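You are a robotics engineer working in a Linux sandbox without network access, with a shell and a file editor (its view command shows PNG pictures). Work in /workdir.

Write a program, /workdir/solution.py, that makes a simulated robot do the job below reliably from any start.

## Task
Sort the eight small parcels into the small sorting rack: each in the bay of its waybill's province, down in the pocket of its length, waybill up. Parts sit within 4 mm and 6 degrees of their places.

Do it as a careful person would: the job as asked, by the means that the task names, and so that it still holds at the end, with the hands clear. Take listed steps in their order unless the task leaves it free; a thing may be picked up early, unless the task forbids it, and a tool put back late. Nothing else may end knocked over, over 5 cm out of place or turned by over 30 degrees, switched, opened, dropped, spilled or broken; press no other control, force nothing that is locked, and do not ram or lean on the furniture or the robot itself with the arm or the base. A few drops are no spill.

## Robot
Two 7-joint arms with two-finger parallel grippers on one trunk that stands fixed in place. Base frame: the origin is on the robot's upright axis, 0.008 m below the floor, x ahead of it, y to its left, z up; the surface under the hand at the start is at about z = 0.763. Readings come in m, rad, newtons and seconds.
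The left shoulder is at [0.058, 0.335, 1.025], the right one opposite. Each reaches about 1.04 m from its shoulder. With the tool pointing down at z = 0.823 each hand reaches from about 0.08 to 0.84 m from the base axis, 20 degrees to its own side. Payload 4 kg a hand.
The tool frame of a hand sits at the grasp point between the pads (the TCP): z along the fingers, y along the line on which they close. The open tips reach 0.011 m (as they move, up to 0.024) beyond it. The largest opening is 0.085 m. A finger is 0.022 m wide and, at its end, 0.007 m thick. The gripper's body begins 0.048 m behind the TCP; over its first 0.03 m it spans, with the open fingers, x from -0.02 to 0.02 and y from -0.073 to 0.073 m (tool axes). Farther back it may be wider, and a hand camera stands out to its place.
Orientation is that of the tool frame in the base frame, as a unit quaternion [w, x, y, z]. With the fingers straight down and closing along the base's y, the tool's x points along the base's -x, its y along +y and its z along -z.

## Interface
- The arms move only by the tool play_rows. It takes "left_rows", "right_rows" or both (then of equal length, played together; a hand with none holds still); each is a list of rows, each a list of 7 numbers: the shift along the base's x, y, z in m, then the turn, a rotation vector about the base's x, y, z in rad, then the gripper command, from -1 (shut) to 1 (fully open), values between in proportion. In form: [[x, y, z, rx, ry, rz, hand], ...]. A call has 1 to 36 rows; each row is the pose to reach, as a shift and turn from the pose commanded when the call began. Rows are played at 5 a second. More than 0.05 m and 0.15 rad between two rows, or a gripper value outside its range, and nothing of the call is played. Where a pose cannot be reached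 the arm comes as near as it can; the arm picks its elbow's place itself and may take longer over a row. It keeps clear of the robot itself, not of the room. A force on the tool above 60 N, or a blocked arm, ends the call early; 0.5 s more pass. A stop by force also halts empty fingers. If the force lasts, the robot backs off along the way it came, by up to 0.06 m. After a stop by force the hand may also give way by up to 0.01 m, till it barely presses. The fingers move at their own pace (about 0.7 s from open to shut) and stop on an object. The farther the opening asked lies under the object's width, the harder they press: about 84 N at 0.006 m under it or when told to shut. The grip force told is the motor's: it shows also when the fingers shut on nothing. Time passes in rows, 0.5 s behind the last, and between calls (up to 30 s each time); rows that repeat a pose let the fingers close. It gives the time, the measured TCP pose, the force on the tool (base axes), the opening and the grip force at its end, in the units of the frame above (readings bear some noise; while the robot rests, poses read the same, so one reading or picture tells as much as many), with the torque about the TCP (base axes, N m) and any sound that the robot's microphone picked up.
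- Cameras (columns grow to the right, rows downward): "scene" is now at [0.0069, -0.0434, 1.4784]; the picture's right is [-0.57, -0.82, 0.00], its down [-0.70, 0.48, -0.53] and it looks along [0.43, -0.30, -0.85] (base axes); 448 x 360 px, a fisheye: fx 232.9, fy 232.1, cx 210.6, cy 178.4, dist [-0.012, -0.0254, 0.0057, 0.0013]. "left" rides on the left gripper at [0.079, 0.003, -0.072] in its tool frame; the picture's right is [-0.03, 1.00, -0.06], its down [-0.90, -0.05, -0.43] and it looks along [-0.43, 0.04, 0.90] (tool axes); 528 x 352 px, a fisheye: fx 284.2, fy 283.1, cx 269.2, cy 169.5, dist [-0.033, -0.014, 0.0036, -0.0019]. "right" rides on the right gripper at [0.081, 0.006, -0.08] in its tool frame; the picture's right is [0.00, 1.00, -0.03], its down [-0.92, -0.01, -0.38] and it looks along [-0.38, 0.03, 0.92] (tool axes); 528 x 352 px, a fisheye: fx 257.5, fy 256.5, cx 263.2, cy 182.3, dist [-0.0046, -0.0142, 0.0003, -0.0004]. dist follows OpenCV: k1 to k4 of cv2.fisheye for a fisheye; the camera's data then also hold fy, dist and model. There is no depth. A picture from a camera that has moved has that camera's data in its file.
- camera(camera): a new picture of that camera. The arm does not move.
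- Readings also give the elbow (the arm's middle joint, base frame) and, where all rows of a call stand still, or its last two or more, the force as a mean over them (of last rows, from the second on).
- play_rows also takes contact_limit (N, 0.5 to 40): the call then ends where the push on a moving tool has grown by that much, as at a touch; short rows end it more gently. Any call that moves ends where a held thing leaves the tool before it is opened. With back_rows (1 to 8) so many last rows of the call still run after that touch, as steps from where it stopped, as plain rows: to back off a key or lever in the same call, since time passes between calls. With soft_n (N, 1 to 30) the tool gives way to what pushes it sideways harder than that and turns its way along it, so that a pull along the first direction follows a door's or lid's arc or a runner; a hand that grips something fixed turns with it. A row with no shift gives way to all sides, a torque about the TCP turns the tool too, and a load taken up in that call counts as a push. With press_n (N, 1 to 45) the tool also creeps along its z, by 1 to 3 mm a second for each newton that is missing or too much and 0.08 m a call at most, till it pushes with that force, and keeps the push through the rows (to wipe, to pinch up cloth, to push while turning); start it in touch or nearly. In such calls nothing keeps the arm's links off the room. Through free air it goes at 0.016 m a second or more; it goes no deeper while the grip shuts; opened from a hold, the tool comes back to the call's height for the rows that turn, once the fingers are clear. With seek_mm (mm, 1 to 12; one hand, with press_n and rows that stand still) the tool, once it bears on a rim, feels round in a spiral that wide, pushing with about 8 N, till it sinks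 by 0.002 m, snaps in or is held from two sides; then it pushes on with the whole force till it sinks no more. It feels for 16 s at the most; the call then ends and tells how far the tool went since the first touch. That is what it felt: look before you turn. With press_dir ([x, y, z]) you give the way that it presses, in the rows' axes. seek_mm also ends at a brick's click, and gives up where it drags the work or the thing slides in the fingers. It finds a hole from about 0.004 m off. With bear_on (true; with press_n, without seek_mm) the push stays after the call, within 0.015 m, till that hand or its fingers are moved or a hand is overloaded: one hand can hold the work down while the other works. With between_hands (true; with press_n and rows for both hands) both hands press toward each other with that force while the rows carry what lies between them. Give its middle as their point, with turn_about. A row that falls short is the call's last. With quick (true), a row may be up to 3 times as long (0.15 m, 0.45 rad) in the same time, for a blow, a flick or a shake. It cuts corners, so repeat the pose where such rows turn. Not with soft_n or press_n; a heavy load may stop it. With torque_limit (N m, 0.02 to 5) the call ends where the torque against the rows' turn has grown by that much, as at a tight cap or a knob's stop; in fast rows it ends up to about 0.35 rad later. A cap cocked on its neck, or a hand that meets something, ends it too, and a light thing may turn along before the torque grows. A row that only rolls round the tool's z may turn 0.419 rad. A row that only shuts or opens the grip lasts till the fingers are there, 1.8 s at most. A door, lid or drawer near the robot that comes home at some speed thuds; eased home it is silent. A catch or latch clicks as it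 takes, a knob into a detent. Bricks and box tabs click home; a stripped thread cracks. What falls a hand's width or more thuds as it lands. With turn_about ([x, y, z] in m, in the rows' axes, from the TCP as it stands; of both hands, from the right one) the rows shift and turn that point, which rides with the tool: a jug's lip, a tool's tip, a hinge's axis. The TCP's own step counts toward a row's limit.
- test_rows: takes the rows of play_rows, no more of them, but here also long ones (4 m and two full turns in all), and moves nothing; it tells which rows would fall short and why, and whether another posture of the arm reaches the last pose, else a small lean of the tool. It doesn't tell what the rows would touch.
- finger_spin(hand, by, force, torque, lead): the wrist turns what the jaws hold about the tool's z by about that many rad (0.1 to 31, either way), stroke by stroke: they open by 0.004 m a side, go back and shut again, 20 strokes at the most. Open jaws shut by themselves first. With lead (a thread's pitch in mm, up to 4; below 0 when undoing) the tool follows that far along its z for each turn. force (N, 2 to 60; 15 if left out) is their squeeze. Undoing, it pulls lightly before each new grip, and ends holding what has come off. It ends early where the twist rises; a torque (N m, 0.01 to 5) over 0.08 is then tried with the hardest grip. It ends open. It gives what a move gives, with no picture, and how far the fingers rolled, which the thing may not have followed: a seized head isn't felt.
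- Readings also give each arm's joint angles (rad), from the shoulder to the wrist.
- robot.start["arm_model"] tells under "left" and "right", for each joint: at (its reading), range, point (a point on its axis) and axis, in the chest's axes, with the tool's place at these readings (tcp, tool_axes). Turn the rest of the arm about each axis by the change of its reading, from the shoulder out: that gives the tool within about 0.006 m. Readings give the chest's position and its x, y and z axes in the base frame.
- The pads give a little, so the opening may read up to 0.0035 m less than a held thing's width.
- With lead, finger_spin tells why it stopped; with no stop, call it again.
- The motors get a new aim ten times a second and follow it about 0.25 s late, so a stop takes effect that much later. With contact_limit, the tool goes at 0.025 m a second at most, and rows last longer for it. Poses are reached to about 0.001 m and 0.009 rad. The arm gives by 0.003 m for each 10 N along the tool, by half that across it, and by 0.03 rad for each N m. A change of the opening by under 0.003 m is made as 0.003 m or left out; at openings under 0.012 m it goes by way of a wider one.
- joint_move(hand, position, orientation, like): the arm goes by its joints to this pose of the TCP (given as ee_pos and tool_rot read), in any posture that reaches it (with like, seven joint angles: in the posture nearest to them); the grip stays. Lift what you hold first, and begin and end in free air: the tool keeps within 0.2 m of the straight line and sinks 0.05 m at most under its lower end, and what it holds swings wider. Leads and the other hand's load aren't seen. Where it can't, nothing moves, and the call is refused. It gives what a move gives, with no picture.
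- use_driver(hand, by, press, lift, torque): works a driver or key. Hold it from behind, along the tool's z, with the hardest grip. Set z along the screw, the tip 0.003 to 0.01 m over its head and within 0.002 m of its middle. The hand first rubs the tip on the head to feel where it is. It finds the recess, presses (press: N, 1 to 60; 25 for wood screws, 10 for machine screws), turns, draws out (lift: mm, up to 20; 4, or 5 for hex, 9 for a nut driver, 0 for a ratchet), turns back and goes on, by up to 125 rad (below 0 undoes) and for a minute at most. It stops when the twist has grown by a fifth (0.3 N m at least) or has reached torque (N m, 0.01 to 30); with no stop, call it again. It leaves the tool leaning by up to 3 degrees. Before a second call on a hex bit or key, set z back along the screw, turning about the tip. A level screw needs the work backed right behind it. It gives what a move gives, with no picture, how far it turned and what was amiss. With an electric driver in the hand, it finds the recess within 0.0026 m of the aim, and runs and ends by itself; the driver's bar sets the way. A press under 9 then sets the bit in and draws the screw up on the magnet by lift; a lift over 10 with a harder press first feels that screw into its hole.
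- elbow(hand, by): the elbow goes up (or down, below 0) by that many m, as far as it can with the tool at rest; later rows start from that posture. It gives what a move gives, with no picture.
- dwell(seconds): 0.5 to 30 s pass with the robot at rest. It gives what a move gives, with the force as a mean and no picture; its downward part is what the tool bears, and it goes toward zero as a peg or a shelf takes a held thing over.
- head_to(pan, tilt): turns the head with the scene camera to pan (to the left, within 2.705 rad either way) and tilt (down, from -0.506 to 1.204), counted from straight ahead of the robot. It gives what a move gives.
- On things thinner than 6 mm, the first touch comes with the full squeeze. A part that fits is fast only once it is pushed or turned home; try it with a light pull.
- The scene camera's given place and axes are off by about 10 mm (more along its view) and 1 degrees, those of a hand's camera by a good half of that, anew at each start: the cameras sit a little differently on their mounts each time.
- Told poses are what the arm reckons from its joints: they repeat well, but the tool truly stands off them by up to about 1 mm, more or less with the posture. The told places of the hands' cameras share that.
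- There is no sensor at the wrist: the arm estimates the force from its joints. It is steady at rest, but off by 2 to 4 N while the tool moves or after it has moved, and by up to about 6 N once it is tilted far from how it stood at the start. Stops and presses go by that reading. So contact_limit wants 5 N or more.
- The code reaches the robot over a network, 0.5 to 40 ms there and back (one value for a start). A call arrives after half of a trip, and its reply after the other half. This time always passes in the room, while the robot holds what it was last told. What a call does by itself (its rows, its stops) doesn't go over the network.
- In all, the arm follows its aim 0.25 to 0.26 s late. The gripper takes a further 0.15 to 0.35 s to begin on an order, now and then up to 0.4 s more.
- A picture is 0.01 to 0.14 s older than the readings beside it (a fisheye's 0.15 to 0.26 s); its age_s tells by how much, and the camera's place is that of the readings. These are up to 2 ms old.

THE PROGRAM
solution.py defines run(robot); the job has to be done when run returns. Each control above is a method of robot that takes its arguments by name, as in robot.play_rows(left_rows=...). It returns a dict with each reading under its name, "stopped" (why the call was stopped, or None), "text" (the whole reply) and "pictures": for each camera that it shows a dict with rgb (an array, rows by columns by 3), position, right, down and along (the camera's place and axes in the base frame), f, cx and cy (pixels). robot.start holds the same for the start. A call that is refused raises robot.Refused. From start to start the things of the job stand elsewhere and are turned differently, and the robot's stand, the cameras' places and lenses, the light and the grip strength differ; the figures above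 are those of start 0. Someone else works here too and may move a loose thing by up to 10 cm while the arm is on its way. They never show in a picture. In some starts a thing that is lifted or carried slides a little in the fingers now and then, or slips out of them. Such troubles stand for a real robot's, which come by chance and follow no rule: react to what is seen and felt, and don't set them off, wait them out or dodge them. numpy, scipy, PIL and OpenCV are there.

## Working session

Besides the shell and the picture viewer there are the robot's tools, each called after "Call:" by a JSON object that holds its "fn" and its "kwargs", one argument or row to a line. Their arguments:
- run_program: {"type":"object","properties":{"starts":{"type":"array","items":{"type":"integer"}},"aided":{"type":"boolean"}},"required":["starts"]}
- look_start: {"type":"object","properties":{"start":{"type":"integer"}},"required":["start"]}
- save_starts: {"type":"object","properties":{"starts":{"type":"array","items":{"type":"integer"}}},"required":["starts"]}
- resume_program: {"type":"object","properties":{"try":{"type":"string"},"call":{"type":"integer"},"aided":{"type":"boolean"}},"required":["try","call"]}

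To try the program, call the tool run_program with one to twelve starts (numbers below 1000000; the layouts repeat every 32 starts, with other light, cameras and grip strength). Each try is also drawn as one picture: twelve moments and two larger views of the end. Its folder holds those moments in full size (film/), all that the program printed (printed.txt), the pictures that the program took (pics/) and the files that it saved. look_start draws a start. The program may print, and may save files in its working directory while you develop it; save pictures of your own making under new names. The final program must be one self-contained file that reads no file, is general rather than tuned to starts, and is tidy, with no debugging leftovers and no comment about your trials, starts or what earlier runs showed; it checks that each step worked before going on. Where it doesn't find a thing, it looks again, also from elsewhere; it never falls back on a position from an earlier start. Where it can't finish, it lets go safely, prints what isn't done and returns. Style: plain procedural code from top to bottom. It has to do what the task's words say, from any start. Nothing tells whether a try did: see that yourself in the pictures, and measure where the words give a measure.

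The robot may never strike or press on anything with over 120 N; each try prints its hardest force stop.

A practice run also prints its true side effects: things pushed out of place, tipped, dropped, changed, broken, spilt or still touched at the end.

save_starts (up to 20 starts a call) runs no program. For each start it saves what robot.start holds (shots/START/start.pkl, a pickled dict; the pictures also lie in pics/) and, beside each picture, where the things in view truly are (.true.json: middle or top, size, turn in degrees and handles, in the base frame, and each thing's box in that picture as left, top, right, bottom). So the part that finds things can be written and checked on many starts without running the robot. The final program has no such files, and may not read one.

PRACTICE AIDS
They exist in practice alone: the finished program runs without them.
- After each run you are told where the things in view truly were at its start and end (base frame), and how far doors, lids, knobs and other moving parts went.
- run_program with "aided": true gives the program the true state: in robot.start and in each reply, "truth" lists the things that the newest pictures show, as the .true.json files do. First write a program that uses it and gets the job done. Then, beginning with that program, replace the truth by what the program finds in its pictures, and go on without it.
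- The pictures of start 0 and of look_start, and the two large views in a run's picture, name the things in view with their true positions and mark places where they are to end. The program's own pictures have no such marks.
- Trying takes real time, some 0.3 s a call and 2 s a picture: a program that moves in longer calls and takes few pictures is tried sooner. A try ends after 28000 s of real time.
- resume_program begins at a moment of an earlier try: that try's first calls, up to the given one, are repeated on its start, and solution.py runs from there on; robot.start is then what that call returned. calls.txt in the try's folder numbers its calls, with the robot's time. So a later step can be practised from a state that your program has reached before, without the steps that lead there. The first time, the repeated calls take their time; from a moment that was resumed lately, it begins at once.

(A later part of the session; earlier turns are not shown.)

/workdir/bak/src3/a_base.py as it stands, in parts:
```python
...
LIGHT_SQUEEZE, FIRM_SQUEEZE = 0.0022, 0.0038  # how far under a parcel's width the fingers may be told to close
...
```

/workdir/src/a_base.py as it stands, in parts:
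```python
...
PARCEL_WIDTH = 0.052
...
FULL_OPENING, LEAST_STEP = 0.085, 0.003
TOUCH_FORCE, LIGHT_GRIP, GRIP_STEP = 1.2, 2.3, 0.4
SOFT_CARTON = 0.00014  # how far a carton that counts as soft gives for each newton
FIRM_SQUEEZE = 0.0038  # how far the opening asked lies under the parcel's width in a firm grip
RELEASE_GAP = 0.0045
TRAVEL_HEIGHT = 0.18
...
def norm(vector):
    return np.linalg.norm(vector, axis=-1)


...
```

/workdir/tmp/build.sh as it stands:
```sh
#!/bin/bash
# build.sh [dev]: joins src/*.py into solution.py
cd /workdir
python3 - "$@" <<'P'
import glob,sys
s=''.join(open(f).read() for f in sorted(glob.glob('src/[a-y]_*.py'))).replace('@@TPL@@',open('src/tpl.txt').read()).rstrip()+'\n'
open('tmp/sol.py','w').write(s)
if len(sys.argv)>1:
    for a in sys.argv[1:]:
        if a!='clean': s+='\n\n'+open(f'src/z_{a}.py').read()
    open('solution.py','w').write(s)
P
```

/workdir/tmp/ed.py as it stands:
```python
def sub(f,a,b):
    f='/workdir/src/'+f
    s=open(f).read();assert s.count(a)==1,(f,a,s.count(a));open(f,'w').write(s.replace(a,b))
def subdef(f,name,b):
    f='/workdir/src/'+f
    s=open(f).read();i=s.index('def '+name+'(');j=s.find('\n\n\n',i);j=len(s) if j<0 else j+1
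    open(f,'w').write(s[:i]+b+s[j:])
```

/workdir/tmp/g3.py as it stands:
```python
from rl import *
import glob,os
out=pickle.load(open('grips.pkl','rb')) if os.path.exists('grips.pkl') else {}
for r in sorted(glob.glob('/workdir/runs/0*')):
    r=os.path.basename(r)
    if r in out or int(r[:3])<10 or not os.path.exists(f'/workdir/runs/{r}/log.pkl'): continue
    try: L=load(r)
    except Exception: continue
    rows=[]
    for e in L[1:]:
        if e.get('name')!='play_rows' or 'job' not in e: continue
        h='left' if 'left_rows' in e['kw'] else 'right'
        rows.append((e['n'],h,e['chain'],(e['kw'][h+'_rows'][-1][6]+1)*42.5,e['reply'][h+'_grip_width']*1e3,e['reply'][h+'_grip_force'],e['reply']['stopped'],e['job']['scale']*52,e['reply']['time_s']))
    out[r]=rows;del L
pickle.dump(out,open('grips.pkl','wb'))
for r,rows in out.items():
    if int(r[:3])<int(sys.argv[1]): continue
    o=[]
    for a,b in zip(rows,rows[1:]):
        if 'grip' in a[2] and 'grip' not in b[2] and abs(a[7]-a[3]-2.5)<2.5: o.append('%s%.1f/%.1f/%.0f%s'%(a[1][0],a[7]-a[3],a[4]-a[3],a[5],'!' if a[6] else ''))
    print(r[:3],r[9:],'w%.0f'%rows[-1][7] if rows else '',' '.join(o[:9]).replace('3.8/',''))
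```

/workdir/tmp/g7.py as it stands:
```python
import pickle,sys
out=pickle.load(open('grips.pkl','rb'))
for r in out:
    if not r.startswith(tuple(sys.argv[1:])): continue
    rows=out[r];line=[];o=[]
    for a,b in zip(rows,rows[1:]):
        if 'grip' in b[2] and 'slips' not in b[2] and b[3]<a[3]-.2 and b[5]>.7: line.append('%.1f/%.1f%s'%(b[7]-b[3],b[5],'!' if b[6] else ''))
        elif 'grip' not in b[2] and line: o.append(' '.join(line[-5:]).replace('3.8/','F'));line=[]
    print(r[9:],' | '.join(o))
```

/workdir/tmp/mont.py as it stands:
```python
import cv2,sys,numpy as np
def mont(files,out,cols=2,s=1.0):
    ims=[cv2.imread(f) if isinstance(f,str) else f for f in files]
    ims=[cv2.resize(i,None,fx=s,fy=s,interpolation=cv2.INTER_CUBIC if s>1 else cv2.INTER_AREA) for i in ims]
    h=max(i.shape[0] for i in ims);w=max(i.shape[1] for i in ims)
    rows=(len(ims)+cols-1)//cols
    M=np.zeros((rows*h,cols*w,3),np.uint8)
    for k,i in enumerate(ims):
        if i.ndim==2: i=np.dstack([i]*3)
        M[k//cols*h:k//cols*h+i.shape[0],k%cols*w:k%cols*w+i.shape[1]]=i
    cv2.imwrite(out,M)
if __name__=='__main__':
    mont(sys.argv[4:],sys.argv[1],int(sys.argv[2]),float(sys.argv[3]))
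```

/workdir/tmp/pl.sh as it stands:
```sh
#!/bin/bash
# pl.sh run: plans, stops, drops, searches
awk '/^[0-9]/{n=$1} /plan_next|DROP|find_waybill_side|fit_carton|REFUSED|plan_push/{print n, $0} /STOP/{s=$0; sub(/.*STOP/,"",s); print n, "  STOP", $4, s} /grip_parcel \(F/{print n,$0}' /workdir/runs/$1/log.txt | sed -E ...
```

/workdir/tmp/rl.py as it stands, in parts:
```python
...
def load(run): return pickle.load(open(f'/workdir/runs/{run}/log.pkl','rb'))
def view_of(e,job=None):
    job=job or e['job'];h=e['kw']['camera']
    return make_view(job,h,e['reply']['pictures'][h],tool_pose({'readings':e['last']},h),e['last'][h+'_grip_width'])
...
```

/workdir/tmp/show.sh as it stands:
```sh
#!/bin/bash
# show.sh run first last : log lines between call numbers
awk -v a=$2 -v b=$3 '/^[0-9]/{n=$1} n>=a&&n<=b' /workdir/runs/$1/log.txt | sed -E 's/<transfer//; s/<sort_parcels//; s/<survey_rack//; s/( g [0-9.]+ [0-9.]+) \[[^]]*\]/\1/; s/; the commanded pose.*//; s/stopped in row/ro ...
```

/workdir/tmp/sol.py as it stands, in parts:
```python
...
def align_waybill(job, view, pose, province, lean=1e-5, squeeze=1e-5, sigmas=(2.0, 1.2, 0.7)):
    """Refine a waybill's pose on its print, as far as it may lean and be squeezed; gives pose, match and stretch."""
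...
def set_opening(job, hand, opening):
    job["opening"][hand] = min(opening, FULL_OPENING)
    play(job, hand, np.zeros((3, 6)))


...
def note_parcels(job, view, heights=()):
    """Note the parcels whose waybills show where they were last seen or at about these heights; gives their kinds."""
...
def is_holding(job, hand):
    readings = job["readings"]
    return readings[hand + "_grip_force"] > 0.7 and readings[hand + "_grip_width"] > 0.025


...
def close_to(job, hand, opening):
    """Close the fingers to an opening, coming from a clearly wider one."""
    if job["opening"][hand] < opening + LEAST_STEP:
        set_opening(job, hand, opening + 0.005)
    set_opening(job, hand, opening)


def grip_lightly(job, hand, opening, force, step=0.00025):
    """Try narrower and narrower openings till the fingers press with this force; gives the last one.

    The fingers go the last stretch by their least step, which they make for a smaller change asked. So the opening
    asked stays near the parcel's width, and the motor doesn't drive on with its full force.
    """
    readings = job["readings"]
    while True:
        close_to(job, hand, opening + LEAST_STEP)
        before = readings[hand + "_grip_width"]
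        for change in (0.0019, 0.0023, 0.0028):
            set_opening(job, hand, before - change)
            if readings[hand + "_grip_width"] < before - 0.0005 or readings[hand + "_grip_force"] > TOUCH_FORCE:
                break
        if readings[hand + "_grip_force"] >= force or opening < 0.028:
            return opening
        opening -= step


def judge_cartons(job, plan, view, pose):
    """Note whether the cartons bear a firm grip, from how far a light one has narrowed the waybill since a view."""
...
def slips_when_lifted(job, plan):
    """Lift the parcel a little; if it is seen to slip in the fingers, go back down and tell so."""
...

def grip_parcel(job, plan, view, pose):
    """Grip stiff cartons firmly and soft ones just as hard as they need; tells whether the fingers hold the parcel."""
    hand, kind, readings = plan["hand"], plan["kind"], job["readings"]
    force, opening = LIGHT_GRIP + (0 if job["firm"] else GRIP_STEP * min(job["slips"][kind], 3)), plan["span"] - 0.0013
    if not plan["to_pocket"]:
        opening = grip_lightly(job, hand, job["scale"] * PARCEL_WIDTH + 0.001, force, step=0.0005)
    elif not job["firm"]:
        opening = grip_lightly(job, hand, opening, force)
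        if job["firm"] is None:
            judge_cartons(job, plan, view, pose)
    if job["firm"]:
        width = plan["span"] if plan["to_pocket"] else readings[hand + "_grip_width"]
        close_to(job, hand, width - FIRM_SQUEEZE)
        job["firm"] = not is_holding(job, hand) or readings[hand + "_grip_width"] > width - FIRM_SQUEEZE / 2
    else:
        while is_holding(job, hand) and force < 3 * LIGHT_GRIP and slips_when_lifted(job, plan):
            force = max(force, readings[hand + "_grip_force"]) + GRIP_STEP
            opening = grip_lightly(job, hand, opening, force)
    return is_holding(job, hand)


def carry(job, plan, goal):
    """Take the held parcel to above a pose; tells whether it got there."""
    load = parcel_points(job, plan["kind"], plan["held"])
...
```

Call:
{"fn": "run_program", "kwargs": {
  "starts": [140,141,142,143,144,145,146,147,148,149,150,151]
}}

```text
start 140: the program ran to its end; ended at 413 s after 205 calls; force stops 0; side effects: none; picture: runs/045_start140/film.png
truly, at the start (base frame, m): long small parcel middle [0.745, -0.323, 0.769], turned 65.0 degrees; short small parcel middle [0.736, -0.197, 0.772], turned -97.0 degrees; short small parcel middle [0.588, -0.337, 0.77], turned 55.0 degrees; long small parcel middle [0.644, 0.464, 0.767], turned 64.0 degrees; short small parcel middle [0.634, 0.361, 0.773], turned 108.0 degrees; long small parcel middle [0.586, -0.246, 0.768], turned 102.0 degrees; long small parcel middle [0.508, 0.353, 0.77], turned -174.0 degrees; short small parcel middle [0.518, 0.461, 0.771], turned 81.0 degrees; small sorting rack middle [0.586, 0.054, 0.781], turned -80.0 degrees; grey post tray middle [0.674, -0.275, 0.753], turned 100.0 degrees; green post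 tray middle [0.582, 0.401, 0.753], turned 88.0 degrees
truly, at the end (base frame, m): long small parcel middle [0.675, 0.03, 0.82], turned 99.0 degrees; short small parcel middle [0.504, 0.079, 0.781], turned -80.0 degrees; short small parcel middle [0.648, 0.105, 0.821], turned 100.0 degrees; long small parcel middle [0.532, 0.004, 0.776], turned 99.0 degrees; short small parcel middle [0.53, -0.071, 0.782], turned 101.0 degrees; long small parcel middle [0.65, 0.181, 0.819], turned 100.0 degrees; long small parcel middle [0.504, 0.155, 0.779], turned -80.0 degrees; short small parcel middle [0.675, -0.045, 0.822], turned 100.0 degrees; green post tray middle [0.582, 0.401, 0.753], turned 88.0 degrees; grey post tray middle [0.674, -0.275, 0.753], turned 100.0 degrees
All eight parcels are in their pockets.

start 141: the program ran to its end; ended at 384 s after 193 calls; force stops 0; side effects: none; picture: runs/045_start141/film.png
truly, at the start (base frame, m): long small parcel middle [0.543, -0.377, 0.773], turned 81.0 degrees; short small parcel middle [0.67, -0.378, 0.776], turned -111.0 degrees; short small parcel middle [0.771, 0.387, 0.774], turned 86.0 degrees; long small parcel middle [0.786, 0.302, 0.771], turned 92.0 degrees; short small parcel middle [0.523, -0.282, 0.777], turned 76.0 degrees; long small parcel middle [0.636, 0.368, 0.772], turned 83.0 degrees; long small parcel middle [0.665, -0.286, 0.774], turned 92.0 degrees; short small parcel middle [0.647, 0.275, 0.775], turned -94.0 degrees; green post tray middle [0.608, -0.339, 0.755], turned -89.0 degrees; small sorting rack middle [0.629, 0.009, 0.787], turned -93.0 degrees
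truly, at the end (base frame, m): long small parcel middle [0.723, -0.041, 0.831], turned 87.0 degrees; short small parcel middle [0.546, 0.058, 0.787], turned -93.0 degrees; short small parcel middle [0.711, 0.048, 0.832], turned 87.0 degrees; long small parcel middle [0.555, -0.033, 0.782], turned 86.0 degrees; short small parcel middle [0.534, -0.114, 0.788], turned 87.0 degrees; long small parcel middle [0.732, 0.133, 0.83], turned 86.0 degrees; long small parcel middle [0.566, 0.141, 0.785], turned 87.0 degrees; short small parcel middle [0.702, -0.124, 0.834], turned -93.0 degrees; green post tray middle [0.608, -0.339, 0.755], turned -89.0 degrees; grey post tray middle [0.698, 0.335, 0.755], turned -83.0 degrees
All eight parcels are in their pockets.

start 142: the program ran to its end; ended at 389 s after 198 calls; force stops 0; side effects: none; picture: runs/045_start142/film.png
truly, at the start (base frame, m): long small parcel middle [0.514, 0.228, 0.778], turned -78.0 degrees; short small parcel middle [0.481, -0.438, 0.781], turned 65.0 degrees; short small parcel middle [0.491, 0.332, 0.779], turned 1.0 degrees; long small parcel middle [0.642, -0.462, 0.776], turned -88.0 degrees; short small parcel middle [0.638, 0.257, 0.782], turned 138.0 degrees; long small parcel middle [0.476, -0.348, 0.777], turned 78.0 degrees; long small parcel middle [0.653, 0.36, 0.779], turned -85.0 degrees; short small parcel middle [0.636, -0.346, 0.78], turned 81.0 degrees; small sorting rack middle [0.565, -0.063, 0.791], turned -88.0 degrees; green post tray middle [0.572, 0.293, 0.76], turned -85.0 degrees
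truly, at the end (base frame, m): long small parcel middle [0.662, -0.105, 0.835], turned -88.0 degrees; short small parcel middle [0.479, -0.021, 0.791], turned 92.0 degrees; short small parcel middle [0.641, -0.017, 0.836], turned -88.0 degrees; long small parcel middle [0.498, -0.108, 0.786], turned -89.0 degrees; short small parcel middle [0.483, -0.191, 0.793], turned 92.0 degrees; long small parcel middle [0.655, 0.064, 0.834], turned 93.0 degrees; long small parcel middle [0.493, 0.06, 0.789], turned -88.0 degrees; short small parcel middle [0.646, -0.185, 0.837], turned 91.0 degrees; grey post tray middle [0.566, -0.403, 0.76], turned -88.0 degrees; green post tray middle [0.572, 0.292, 0.76], turned -85.0 degrees
All eight parcels are in their pockets.

start 143: the program ran to its end; ended at 407 s after 204 calls; force stops 0; side effects: none; picture: runs/045_start143/film.png
truly, at the start (base frame, m): long small parcel middle [0.538, -0.345, 0.784], turned -113.0 degrees; short small parcel middle [0.527, -0.416, 0.787], turned 66.0 degrees; short small parcel middle [0.72, -0.395, 0.785], turned -28.0 degrees; long small parcel middle [0.687, -0.482, 0.782], turned 71.0 degrees; short small parcel middle [0.568, 0.387, 0.788], turned 131.0 degrees; long small parcel middle [0.605, 0.305, 0.783], turned -76.0 degrees; long small parcel middle [0.722, 0.415, 0.785], turned 120.0 degrees; short small parcel middle [0.742, 0.318, 0.786], turned 98.0 degrees; small sorting rack middle [0.625, -0.078, 0.798], turned -102.0 degrees; green post tray middle [0.669, 0.35, 0.766], turned -80.0 degrees; grey post tray middle [0.613, -0.414, 0.766], turned -109.0 degrees
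truly, at the end (base frame, m): long small parcel middle [0.71, -0.142, 0.842], turned -102.0 degrees; short small parcel middle [0.55, -0.018, 0.798], turned 78.0 degrees; short small parcel middle [0.713, -0.051, 0.843], turned -102.0 degrees; long small parcel middle [0.549, -0.106, 0.793], turned 78.0 degrees; short small parcel middle [0.514, -0.185, 0.799], turned 78.0 degrees; long small parcel middle [0.746, 0.028, 0.841], turned -102.0 degrees; long small parcel middle [0.584, 0.06, 0.796], turned 78.0 degrees; short small parcel middle [0.679, -0.219, 0.844], turned 78.0 degrees; grey post tray middle [0.613, -0.414, 0.766], turned -109.0 degrees; green post tray middle [0.669, 0.35, 0.766], turned -80.0 degrees
All eight parcels are in their pockets.

start 144: the program ran to its end; ended at 452 s after 223 calls; force stops 0; side effects: none; picture: runs/045_start144/film.png
truly, at the start (base frame, m): long small parcel middle [0.717, -0.217, 0.774], turned 87.0 degrees; short small parcel middle [0.712, -0.299, 0.777], turned 129.0 degrees; short small parcel middle [0.581, -0.181, 0.775], turned -52.0 degrees; long small parcel middle [0.691, 0.387, 0.772], turned 84.0 degrees; short small parcel middle [0.703, 0.471, 0.778], turned -47.0 degrees; long small parcel middle [0.543, 0.452, 0.773], turned -178.0 degrees; long small parcel middle [0.585, -0.285, 0.775], turned -89.0 degrees; short small parcel middle [0.542, 0.356, 0.776], turned -85.0 degrees; green post tray middle [0.659, -0.235, 0.758], turned -103.0 degrees; small sorting rack middle [0.603, 0.084, 0.786], turned -100.0 degrees
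truly, at the end (base frame, m): long small parcel middle [0.678, 0.032, 0.824], turned 79.0 degrees; short small parcel middle [0.537, 0.136, 0.786], turned 80.0 degrees; short small parcel middle [0.677, 0.11, 0.825], turned -100.0 degrees; long small parcel middle [0.536, 0.057, 0.781], turned 80.0 degrees; short small parcel middle [0.51, -0.012, 0.787], turned -100.0 degrees; long small parcel middle [0.704, 0.178, 0.824], turned 80.0 degrees; long small parcel middle [0.561, 0.205, 0.784], turned -100.0 degrees; short small parcel middle [0.651, -0.038, 0.826], turned -100.0 degrees; grey post tray middle [0.621, 0.416, 0.758], turned -82.0 degrees; green post tray middle [0.659, -0.236, 0.758], turned -103.0 degrees
All eight parcels are in their pockets.

start 145: the program ran to its end; ended at 377 s after 190 calls; force stops 0; side effects: none; picture: runs/045_start145/film.png
truly, at the start (base frame, m): long small parcel middle [0.702, 0.177, 0.767], turned 97.0 degrees; short small parcel middle [0.699, 0.271, 0.77], turned 137.0 degrees; short small parcel middle [0.564, 0.159, 0.768], turned -96.0 degrees; long small parcel middle [0.584, -0.426, 0.765], turned -100.0 degrees; short small parcel middle [0.698, -0.437, 0.771], turned -116.0 degrees; long small parcel middle [0.567, 0.248, 0.766], turned 100.0 degrees; long small parcel middle [0.724, -0.364, 0.768], turned 50.0 degrees; short small parcel middle [0.568, -0.334, 0.769], turned -106.0 degrees; green post tray middle [0.643, -0.399, 0.752], turned -96.0 degrees; grey post tray middle [0.648, 0.211, 0.752], turned -83.0 degrees
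truly, at the end (base frame, m): long small parcel middle [0.751, -0.136, 0.818], turned 87.0 degrees; short small parcel middle [0.595, -0.052, 0.779], turned 87.0 degrees; short small parcel middle [0.741, -0.058, 0.819], turned -93.0 degrees; long small parcel middle [0.606, -0.129, 0.775], turned -93.0 degrees; short small parcel middle [0.589, -0.202, 0.78], turned -93.0 degrees; long small parcel middle [0.757, 0.013, 0.817], turned 87.0 degrees; long small parcel middle [0.613, 0.021, 0.778], turned 87.0 degrees; short small parcel middle [0.732, -0.208, 0.82], turned -93.0 degrees; green post tray middle [0.643, -0.399, 0.752], turned -96.0 degrees; grey post tray middle [0.648, 0.211, 0.752], turned -83.0 degrees
All eight parcels are in their pockets.

start 146: the program ran to its end; ended at 452 s after 248 calls; force stops 0; side effects: none; picture: runs/045_start146/film.png
truly, at the start (base frame, m): long small parcel middle [0.505, -0.466, 0.779], turned 95.0 degrees; short small parcel middle [0.52, -0.361, 0.782], turned 64.0 degrees; short small parcel middle [0.614, -0.542, 0.78], turned 76.0 degrees; long small parcel middle [0.641, -0.449, 0.777], turned 52.0 degrees; short small parcel middle [0.569, 0.175, 0.783], turned 167.0 degrees; long small parcel middle [0.701, 0.136, 0.778], turned -102.0 degrees; long small parcel middle [0.558, 0.275, 0.78], turned 104.0 degrees; short small parcel middle [0.712, 0.253, 0.781], turned 145.0 degrees; green post tray middle [0.58, -0.45, 0.761], turned -118.0 degrees; grey post tray middle [0.633, 0.215, 0.761], turned -97.0 degrees; small sorting rack middle [0.617, -0.102, 0.792], turned -96.0 degrees
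truly, at the end (base frame, m): long small parcel middle [0.703, -0.153, 0.834], turned 85.0 degrees; short small parcel middle [0.54, -0.052, 0.792], turned 84.0 degrees; short small parcel middle [0.697, -0.068, 0.835], turned 84.0 degrees; long small parcel middle [0.548, -0.137, 0.787], turned 84.0 degrees; short small parcel middle [0.524, -0.214, 0.793], turned 84.0 degrees; long small parcel middle [0.72, 0.008, 0.833], turned -96.0 degrees; long small parcel middle [0.562, 0.025, 0.79], turned 84.0 degrees; short small parcel middle [0.679, -0.232, 0.836], turned 84.0 degrees; green post tray middle [0.58, -0.45, 0.761], turned -118.0 degrees; grey post tray middle [0.633, 0.215, 0.761], turned -97.0 degrees
All eight parcels are in their pockets.

start 147: the program ran to its end; ended at 423 s after 208 calls; force stops 0; side effects: none; picture: runs/045_start147/film.png
truly, at the start (base frame, m): long small parcel middle [0.455, -0.457, 0.773], turned -116.0 degrees; short small parcel middle [0.65, 0.106, 0.776], turned 90.0 degrees; short small parcel middle [0.462, -0.558, 0.774], turned 77.0 degrees; long small parcel middle [0.49, 0.105, 0.771], turned -81.0 degrees; short small parcel middle [0.615, -0.451, 0.777], turned 128.0 degrees; long small parcel middle [0.604, -0.54, 0.772], turned 119.0 degrees; long small parcel middle [0.675, 0.186, 0.774], turned 94.0 degrees; short small parcel middle [0.499, 0.21, 0.775], turned 4.0 degrees; small sorting rack middle [0.537, -0.149, 0.787], turned -90.0 degrees; grey post tray middle [0.524, -0.5, 0.756], turned -86.0 degrees; green post tray middle [0.582, 0.152, 0.756], turned -94.0 degrees
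truly, at the end (base frame, m): long small parcel middle [0.628, -0.19, 0.828], turned -90.0 degrees; short small parcel middle [0.455, -0.106, 0.787], turned 90.0 degrees; short small parcel middle [0.613, -0.106, 0.829], turned 90.0 degrees; long small parcel middle [0.471, -0.191, 0.781], turned -90.0 degrees; short small parcel middle [0.456, -0.27, 0.788], turned 90.0 degrees; long small parcel middle [0.627, -0.026, 0.827], turned 90.0 degrees; long small parcel middle [0.469, -0.027, 0.785], turned 90.0 degrees; short small parcel middle [0.613, -0.271, 0.831], turned -90.0 degrees; grey post tray middle [0.524, -0.5, 0.756], turned -86.0 degrees; green post tray middle [0.582, 0.152, 0.756], turned -94.0 degrees
All eight parcels are in their pockets.

start 148: the program ran to its end; ended at 441 s after 243 calls; force stops 0; side effects: none; picture: runs/045_start148/film.png
truly, at the start (base frame, m): long small parcel middle [0.698, -0.368, 0.776], turned 112.0 degrees; short small parcel middle [0.599, 0.386, 0.779], turned 149.0 degrees; short small parcel middle [0.551, -0.382, 0.777], turned 2.0 degrees; long small parcel middle [0.592, 0.289, 0.774], turned -95.0 degrees; short small parcel middle [0.713, 0.29, 0.78], turned 61.0 degrees; long small parcel middle [0.563, -0.268, 0.775], turned -94.0 degrees; long small parcel middle [0.727, 0.384, 0.777], turned 75.0 degrees; short small parcel middle [0.7, -0.271, 0.778], turned -176.0 degrees; small sorting rack middle [0.642, 0.03, 0.789], turned -93.0 degrees; green post tray middle [0.658, 0.334, 0.76], turned 85.0 degrees; grey post tray middle [0.644, -0.323, 0.76], turned 92.0 degrees
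truly, at the end (base frame, m): long small parcel middle [0.727, -0.014, 0.83], turned 87.0 degrees; short small parcel middle [0.563, 0.075, 0.789], turned 87.0 degrees; short small parcel middle [0.718, 0.068, 0.831], turned 87.0 degrees; long small parcel middle [0.575, -0.008, 0.784], turned -93.0 degrees; short small parcel middle [0.557, -0.083, 0.79], turned 87.0 degrees; long small parcel middle [0.736, 0.142, 0.829], turned -93.0 degrees; long small parcel middle [0.584, 0.15, 0.787], turned 87.0 degrees; short small parcel middle [0.709, -0.09, 0.832], turned 87.0 degrees; grey post tray middle [0.644, -0.323, 0.76], turned 92.0 degrees; green post tray middle [0.658, 0.334, 0.76], turned 85.0 degrees
All eight parcels are in their pockets.

start 149: the program ran to its end; ended at 427 s after 215 calls; force stops 0; side effects: none; picture: runs/045_start149/film.png
truly, at the start (base frame, m): long small parcel middle [0.697, -0.419, 0.778], turned 134.0 degrees; short small parcel middle [0.781, 0.246, 0.78], turned -99.0 degrees; short small parcel middle [0.539, -0.379, 0.779], turned 96.0 degrees; long small parcel middle [0.618, 0.288, 0.776], turned -11.0 degrees; short small parcel middle [0.632, 0.381, 0.781], turned 76.0 degrees; long small parcel middle [0.803, 0.364, 0.777], turned 166.0 degrees; long small parcel middle [0.564, -0.29, 0.779], turned -78.0 degrees; short small parcel middle [0.692, -0.31, 0.779], turned 146.0 degrees; small sorting rack middle [0.611, -0.019, 0.79], turned -89.0 degrees; grey post tray middle [0.628, -0.361, 0.761], turned 84.0 degrees
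truly, at the end (base frame, m): long small parcel middle [0.698, -0.056, 0.829], turned 91.0 degrees; short small parcel middle [0.534, 0.019, 0.79], turned -89.0 degrees; short small parcel middle [0.681, 0.023, 0.83], turned 91.0 degrees; long small parcel middle [0.55, -0.06, 0.785], turned -89.0 degrees; short small parcel middle [0.538, -0.133, 0.791], turned 91.0 degrees; long small parcel middle [0.694, 0.096, 0.828], turned 92.0 degrees; long small parcel middle [0.546, 0.093, 0.788], turned -89.0 degrees; short small parcel middle [0.685, -0.129, 0.831], turned 91.0 degrees; grey post tray middle [0.628, -0.361, 0.761], turned 84.0 degrees; green post tray middle [0.708, 0.323, 0.761], turned 82.0 degrees
All eight parcels are in their pockets.

start 150: the program ran to its end; ended at 451 s after 223 calls; force stops 0; side effects: none; picture: runs/045_start150/film.png
truly, at the start (base frame, m): long small parcel middle [0.488, 0.358, 0.782], turned -103.0 degrees; short small parcel middle [0.684, -0.236, 0.785], turned -140.0 degrees; short small parcel middle [0.551, -0.332, 0.783], turned 87.0 degrees; long small parcel middle [0.692, -0.33, 0.78], turned 114.0 degrees; short small parcel middle [0.5, 0.473, 0.786], turned 106.0 degrees; long small parcel middle [0.535, -0.224, 0.781], turned -1.0 degrees; long small parcel middle [0.645, 0.444, 0.783], turned -75.0 degrees; short small parcel middle [0.619, 0.343, 0.784], turned 119.0 degrees; small sorting rack middle [0.56, 0.068, 0.795], turned -92.0 degrees; green post tray middle [0.551, 0.404, 0.765], turned -102.0 degrees
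truly, at the end (base frame, m): long small parcel middle [0.646, 0.024, 0.835], turned -92.0 degrees; short small parcel middle [0.482, 0.112, 0.795], turned -92.0 degrees; short small parcel middle [0.635, 0.107, 0.836], turned 88.0 degrees; long small parcel middle [0.494, 0.03, 0.79], turned 88.0 degrees; short small parcel middle [0.476, -0.048, 0.796], turned 88.0 degrees; long small parcel middle [0.652, 0.182, 0.834], turned 88.0 degrees; long small parcel middle [0.5, 0.189, 0.793], turned -92.0 degrees; short small parcel middle [0.629, -0.053, 0.837], turned 88.0 degrees; green post tray middle [0.551, 0.404, 0.765], turned -102.0 degrees; grey post tray middle [0.616, -0.274, 0.765], turned -89.0 degrees
All eight parcels are in their pockets.

start 151: the program ran to its end; ended at 410 s after 212 calls; force stops 0; side effects: none; picture: runs/045_start151/film.png
truly, at the start (base frame, m): long small parcel middle [0.574, 0.27, 0.784], turned 96.0 degrees; short small parcel middle [0.53, -0.313, 0.787], turned -64.0 degrees; short small parcel middle [0.679, -0.418, 0.785], turned 147.0 degrees; long small parcel middle [0.667, -0.328, 0.782], turned -91.0 degrees; short small parcel middle [0.542, 0.188, 0.788], turned -78.0 degrees; long small parcel middle [0.521, -0.411, 0.783], turned 94.0 degrees; long small parcel middle [0.684, 0.169, 0.785], turned -93.0 degrees; short small parcel middle [0.689, 0.282, 0.786], turned -146.0 degrees; grey post tray middle [0.635, 0.227, 0.767], turned -93.0 degrees; small sorting rack middle [0.573, -0.081, 0.796], turned -90.0 degrees; green post tray middle [0.591, -0.375, 0.767], turned -91.0 degrees
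truly, at the end (base frame, m): long small parcel middle [0.661, -0.12, 0.837], turned 90.0 degrees; short small parcel middle [0.495, -0.04, 0.796], turned -90.0 degrees; short small parcel middle [0.647, -0.04, 0.838], turned 90.0 degrees; long small parcel middle [0.509, -0.122, 0.791], turned -90.0 degrees; short small parcel middle [0.494, -0.198, 0.797], turned -90.0 degrees; long small parcel middle [0.66, 0.037, 0.836], turned 90.0 degrees; long small parcel middle [0.509, 0.036, 0.794], turned -90.0 degrees; short small parcel middle [0.648, -0.197, 0.839], turned -90.0 degrees; green post tray middle [0.591, -0.375, 0.767], turned -91.0 degrees; grey post tray middle [0.635, 0.227, 0.767], turned -93.0 degrees
All eight parcels are in their pockets.
```

```bash
cd /workdir/tmp && python3 g3.py 99 && python3 g7.py 045 | cut -c1-200; for r in ../runs/045_*; do echo "$(basename $r) $(./pl.sh $(basename $r) | grep -v 'lower_into_pocket.*contact' | tr '\n' ';' | cut -c1-300)"; done; cat > j1.py <<'P'
from rl import *
import glob,os
for r in sorted(glob.glob('/workdir/runs/0*')):
    r=os.path.basename(r)
    if not r.startswith(tuple(sys.argv[1:])): continue
    L=load(r);o=''
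    for i,e in enumerate(L):
        if e.get('name')=='camera' and 'judge' in e['chain']:
            p=[x for x in L[:i] if x.get('name')=='camera'][-1];job=p['job'];v0,v1=view_of(p),view_of(e);h=v1['hand']
            note_parcels(job,v0);k=min(job['parcels'],key=lambda k:norm(job['parcels'][k][:3,3]-v1['tool'][:3,3]))
            a,b=[align_waybill(job,v,job['parcels'][k],k[0],squeeze=.1) for v in (v0,v1)]
            n=job['scale']*52*(a[2]-b[2]);F=e['last'][h+'_grip_force']
            o+=' n %.2f F %.1f n/F %.3f'%(n,F,n/F)
    print(r,o,L[-1]['job']['firm'],flush=True);del L
P
python3 j1.py 044 045
```

```text
140 0.2/3.6 F21.7 | F24.7 | F26.7 | F24.0 | F24.7 | F27.7 | F27.1 | F26.7
141 0.0/1.8 0.5/2.6 F7.5 | F8.5 | F9.3 | F8.7 | F7.8 | F7.0 | F8.4 | F8.7
142 -0.1/0.8 0.6/1.8 1.0/2.6 F7.2 | F7.5 | F8.0 | F7.8 | F6.8 | F7.8 | F8.4 | F7.9
143 0.8/2.2 0.2/1.6 0.8/2.7 F7.7 | F8.6 | F7.9 | F6.9 | F6.5 | F6.8 | F6.8 | F7.3
144 0.5/6.8 F20.0 | F19.4 | F19.5 | F19.0 | F18.3 | F20.5 | F20.8 | F23.7 | F19.6 | F19.3
145 0.2/6.6 F20.8 | F25.1 | F26.1 | F25.6 | F16.7 | F18.6 | F19.6 | F25.1
146 0.1/1.3 0.9/3.2 | 0.1/2.5 | -0.3/1.9 0.5/3.4 | 0.1/2.1 0.9/4.1 | 0.1/2.2 0.9/4.3 | -0.3/1.8 0.5/3.7 | 0.1/2.2 0.9/4.2 | 0.1/2.4
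147 0.2/1.8 0.2/2.2 0.2/2.6 F8.6 | F6.8 | F6.2 | F6.5 | F6.8 | F6.6 | F8.2 | F7.4
148 0.4/3.2 F14.0 | F15.2 | 0.8/5.5 | -0.0/2.3 | 0.8/5.1 | -0.0/3.5 | 0.8/7.1 | 0.4/2.3
149 0.7/2.0 0.7/1.6 0.7/1.7 2.5/3.3 F5.4 | F6.8 | F7.1 | F7.5 | F6.8 | F7.1 | F7.0 | F6.4
150 0.9/6.1 F24.4 | F28.0 | F32.8 | F25.0 | F30.4 | F33.1 | F31.3 | F26.9 | F30.9
151 0.6/3.0 F9.8 | F8.4 | F11.6 | F12.0 | F9.3 | F11.4 | F12.0 | F8.4
045_start140 177 None;202 None;
045_start141 190 None;
045_start142 195 None;
045_start143 199 None;
045_start144 90 STOP move<carry<transfer<sort_parcels  6  the held thing left the tool;139 STOP move<carry<transfer<sort_parcels  5  the held thing left the tool;220 None;
045_start145 187 None;
045_start146 245 None;
045_start147 177 None;203 None;
045_start148 240 None;
045_start149 212 None;
045_start150 187 STOP move<carry<transfer<sort_parcels  13  the held thing left the tool;192 JIAl left -0.63 grip [0 0 2] parcel [547 -178 808 77 -7 1] pick [-103 13 -1] place [-2 20 0];220 None;
045_start151 209 None;
044_start129  n 0.43 F 2.9 n/F 0.147 False
044_start137  n 0.57 F 2.3 n/F 0.249 False
044_start17  n 0.47 F 2.3 n/F 0.204 False
044_start2  n 0.88 F 2.4 n/F 0.368 False
044_start23  n 0.35 F 2.7 n/F 0.129 True
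044_start30  n 1.03 F 2.9 n/F 0.356 False
045_start140  n 0.07 F 3.6 n/F 0.018 True
045_start141  n 0.29 F 2.6 n/F 0.113 True
045_start142  n 0.15 F 2.6 n/F 0.060 True
045_start143  n 0.30 F 2.7 n/F 0.112 True
045_start144  n 0.50 F 6.8 n/F 0.073 True
045_start145  n 0.15 F 6.6 n/F 0.023 True
045_start146  n 0.81 F 3.2 n/F 0.252 False
045_start147  n -0.01 F 2.6 n/F -0.003 True
045_start148  n 0.32 F 3.2 n/F 0.100 False
045_start149  n 0.44 F 3.3 n/F 0.134 True
045_start150  n 0.32 F 6.1 n/F 0.053 True
045_start151  n 0.14 F 3.0 n/F 0.047 True
```

```bash
cd /workdir/tmp && python3 - <<'P'
import pickle
out=pickle.load(open('grips.pkl','rb'))
rows=out['045_start149']
print(rows[-1][7],' | '.join('%.1f %.1f %.1f'%(r[7]-r[3],r[7]-r[4],r[5]) for r in rows if 'grip_l' in r[2]))
# how often each change moves the fingers
import collections
c=collections.defaultdict(lambda:[0,0,0,0])
for k,rows in out.items():
    if k[:3] not in('044','045'): continue
    n=0
    for a,b in zip(rows,rows[1:]):
        if b[2].startswith('set_opening<grip_l'):
            mv=b[4]<a[4]-.5
            if mv: c[k[9:]][n]+=1;n=0
            else:
                n+=1
                if n==3: c[k[9:]][3]+=1;n=0
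print(dict(c))
P
./show.sh 045_start140 172 184 | cut -c1-150;./show.sh 045_start147 174 184 | cut -c1-150
```

```text
49.55543871787863 -1.7 -1.7 0.1 | 0.2 -1.7 0.0 | 0.6 0.3 1.4 | -6.5 -6.4 0.1 | -1.5 -1.7 0.1 | 0.2 -1.7 0.0 | 0.6 0.3 1.8 | -6.2 -6.4 0.1 | -1.2 -1.2 0.1 | 0.7 0.3 2.0 | -6.0 -6.4 0.0 | -1.0 -1.2 0.0 | 0.7 0.3 1.6 | -5.7 -6.4 0.1 | -0.7 -1.2 0.1 | 0.7 0.3 1.7 | -5.5 -5.2 0.1 | -0.5 -0.3 0.1 | 1.6 -0.3 0.1 | 2.0 -0.3 0.1 | 2.5 0.9 3.3
{'129': [4, 4, 0, 0], '137': [7, 6, 6, 0], '17': [6, 0, 8, 0], '2': [3, 12, 1, 0], '23': [1, 2, 0, 0], '30': [9, 6, 4, 0], '140': [0, 1, 0, 0], '141': [1, 1, 0, 0], '142': [2, 1, 0, 0], '143': [0, 3, 0, 0], '144': [0, 1, 0, 0], '145': [1, 1, 0, 0], '146': [6, 8, 0, 0], '147': [2, 1, 0, 0], '148': [2, 4, 1, 0], '149': [3, 2, 1, 0], '150': [0, 1, 0, 0], '151': [0, 1, 0, 0]}
172 PIC left lower_into_pocket 544 57
 measure_held [2.1 0.3 13.9 0. 12.8 -0. ]
 fit_rack (0.74, 60, ([-0.2, -0.1, 0. , 0. ]))
173 344.3 l move<lower_into_pocket [507.1 155.2 816.4] [9.9 13.4 -0. ] F [-1.8, 0.7, 1.1] g 0.0483 27.2 STOP row 3: contact
174 PIC left lower_into_pocket 548 57
 measure_held [2.5 0.3 14.3 -0.1 12.8 0. ]
 fit_rack (0.85, 96, ([-0.4, -0.1, 0. , -0. ]))
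175 345.8 l set_opening<let_go [507.2 155.2 816.3] [10.1 13.4 -0. ] F [-0.9, 0.8, 0.3] g 0.0575 0.2 
176 347.5 l move<let_go [507.5 155.4 866. ] [10.1 13.4 -0. ] F [-0.9, 1.7, 0.0] g 0.0575 0.0 
177 PIC left transfer 553 58
 note_parcels [HENs, JIAs, ZHEl, SHAs, SHAl, HENl]
 plan_next None
178 350.9 l move<travel<look_at<check_rack [503.1 67.4 1045.4] [-0. 22.7 0.1] F [-1.6, 2.3, -0.3] g 0.0575 0.1 
179 PIC left look_at<check_rack 563 59
 fit_rack (0.85, 119, ([1.4, 0.9, -0. , 0. ]))
 note_parcels [HENs, JIAs, ZHEl, ZHEs, SHAs, SHAl, HENl]
180 355.0 l move<travel<look_at<search [468.4 389.2 1014.5] [-0.1 23.2 0.2] F [0.1, -0.2, 0.9] g 0.0853 0.1 
181 PIC left look_at<search 569 60
 note_parcels [HENs, JIAs, ZHEl, ZHEs, SHAs, SHAl, HENl]
182 362.3 l move<travel<park<make_room<look_at<search [420.7 474.3 1080.6] [0.1 17.1 -0.4] F [-0.7, 0.1, 0.2] g 0.0853 0.1 
183 364.8 r move<travel<look_at<search [586.3 -273.1 1022.5] [-0.1 23. -0.1] F [0.6, -1.3, -1.2] g 0.0853 0.0 
184 PIC right look_at<search 591 65
 note_parcels [HENs, ZHEl, ZHEs, SHAs, SHAl, HENl, JIAl]
 plan_next ((JIANGSU, long), right, True, -0.73, gap, 0.008, grip, ([0., 0., 5.]), parcel, ([586., -247., 787., -168., -0., 0.]), pick, ([12., 20., -0
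174 PIC left lower_into_pocket 510 51
 measure_held [-0.5 -0.3 3. 179.9 20.6 0.5]
 fit_rack (0.85, 69, ([-0.3, 0.2, 0. , 0. ]))
175 336.9 l set_opening<let_go [469.5 -26.3 810.3] [-0.1 20.3 0.7] F [-1.2, -1.7, 2.0] g 0.0628 0.1 
176 338.6 l move<let_go [470.3 -27.4 860.4] [-0.1 20.3 0.7] F [-2.4, -0.1, 2.5] g 0.0628 0.2 
177 PIC left transfer 516 51
 note_parcels [HENs, SHAs, HENl]
 plan_next None
178 341.6 l move<travel<look_at<check_rack [465.7 -134.1 1061. ] [0.1 23.1 0.1] F [-2.7, 0.6, 1.3] g 0.0628 0.1 
179 PIC left look_at<check_rack 519 51
 fit_rack (0.99, 98, ([1.1, 0.2, 0. , -0. ]))
 note_parcels [JIAs, HENs, ZHEl, SHAs, JIAl, ZHEs, HENl]
180 345.8 l move<travel<look_at<search [487.7 214. 1024.8] [0.3 23.1 -0.4] F [-0.3, -0.4, 0.5] g 0.0853 0.2 
181 PIC left look_at<search 525 52
 note_parcels [JIAs, HENs, ZHEl, SHAs, JIAl, ZHEs, HENl]
182 354.2 l move<travel<park<make_room<look_at<search [420.2 379.9 1080.2] [-0.2 17.2 -0.1] F [-1.2, -0.9, 0.6] g 0.0853 0.1 
183 356.1 r move<travel<look_at<search [520.7 -483.6 1025.3] [-0.3 22.6 0.4] F [-0.5, -1.5, 1.1] g 0.0853 0.0 
184 PIC right look_at<search 540 58
 note_parcels [HENs, ZHEl, SHAs, ZHEs]
```

```bash
cd /workdir && cp -r src bak/src5 && cd tmp && python3 - <<'P'
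from ed import *
subdef('f_work.py','grip_lightly','''def grip_lightly(job, hand, openings, force):
    """Try the openings in turn till the fingers press with this force; gives the last one tried.

    The fingers go the last stretch by their least step, which they make for a smaller change asked. So the opening
    asked stays near the parcel's width, and the jaws don't drive on as they do against a thing in their way.
    """
    readings = job["readings"]
    for opening in openings:
        close_to(job, hand, opening + LEAST_STEP)
        before = readings[hand + "_grip_width"]
        for change in (0.0019, 0.0022, 0.0025, 0.0029):
            set_opening(job, hand, before - change)
            if readings[hand + "_grip_width"] < before - 0.0005 or readings[hand + "_grip_force"] > TOUCH_FORCE:
                break
        if readings[hand + "_grip_force"] >= force:
            return opening
    return openings[-1]
''')
subdef('f_work.py','grip_parcel','''def grip_parcel(job, plan, view, pose):
    """Grip firmly if the cartons are stiff or the fingers weak, else just hard enough; tells whether it is held."""
    hand, readings = plan["hand"], job["readings"]
    slips = 0 if job["firm"] else min(job["slips"][plan["kind"]], 3)
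    force, opening = LIGHT_GRIP + GRIP_STEP * slips, plan["span"] - LIGHT_SQUEEZE
    if not plan["to_pocket"]:
        opening = grip_lightly(job, hand, np.arange(job["scale"] * PARCEL_WIDTH + 0.001, 0.028, -0.0005), force)
    elif not job["firm"]:
        opening = grip_lightly(job, hand, opening - SQUEEZE_STEPS[:4 + slips], force)
        if TOUCH_FORCE < readings[hand + "_grip_force"] < LIGHT_GRIP:
            job["firm"] = True
        elif job["firm"] is None:
            judge_cartons(job, plan, view, pose)
    if job["firm"]:
        width = plan["span"] if plan["to_pocket"] else readings[hand + "_grip_width"]
        close_to(job, hand, width - FIRM_SQUEEZE)
        job["firm"] = not is_holding(job, hand) or readings[hand + "_grip_width"] > width - FIRM_SQUEEZE / 2
    else:
        while is_holding(job, hand) and force < 3 * LIGHT_GRIP and slips_when_lifted(job, plan):
            force = max(force, readings[hand + "_grip_force"]) + GRIP_STEP
            opening = grip_lightly(job, hand, opening - SQUEEZE_STEPS, force)
    return is_holding(job, hand)
''')
sub('a_base.py','''FIRM_SQUEEZE = 0.0038  # how far the opening asked lies under the parcel's width in a firm grip
''','''LIGHT_SQUEEZE, FIRM_SQUEEZE = 0.0013, 0.0038  # how far the fingers are sent under the parcel's width
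SQUEEZE_STEPS = 0.00025 * np.arange(10)
''')
P
cd .. && tmp/build.sh log && awk 'length>120{print FILENAME": "FNR}' tmp/sol.py; python3 -m pyflakes tmp/sol.py 2>&1 | head
```

```text
python3.13: No module named pyflakes
```

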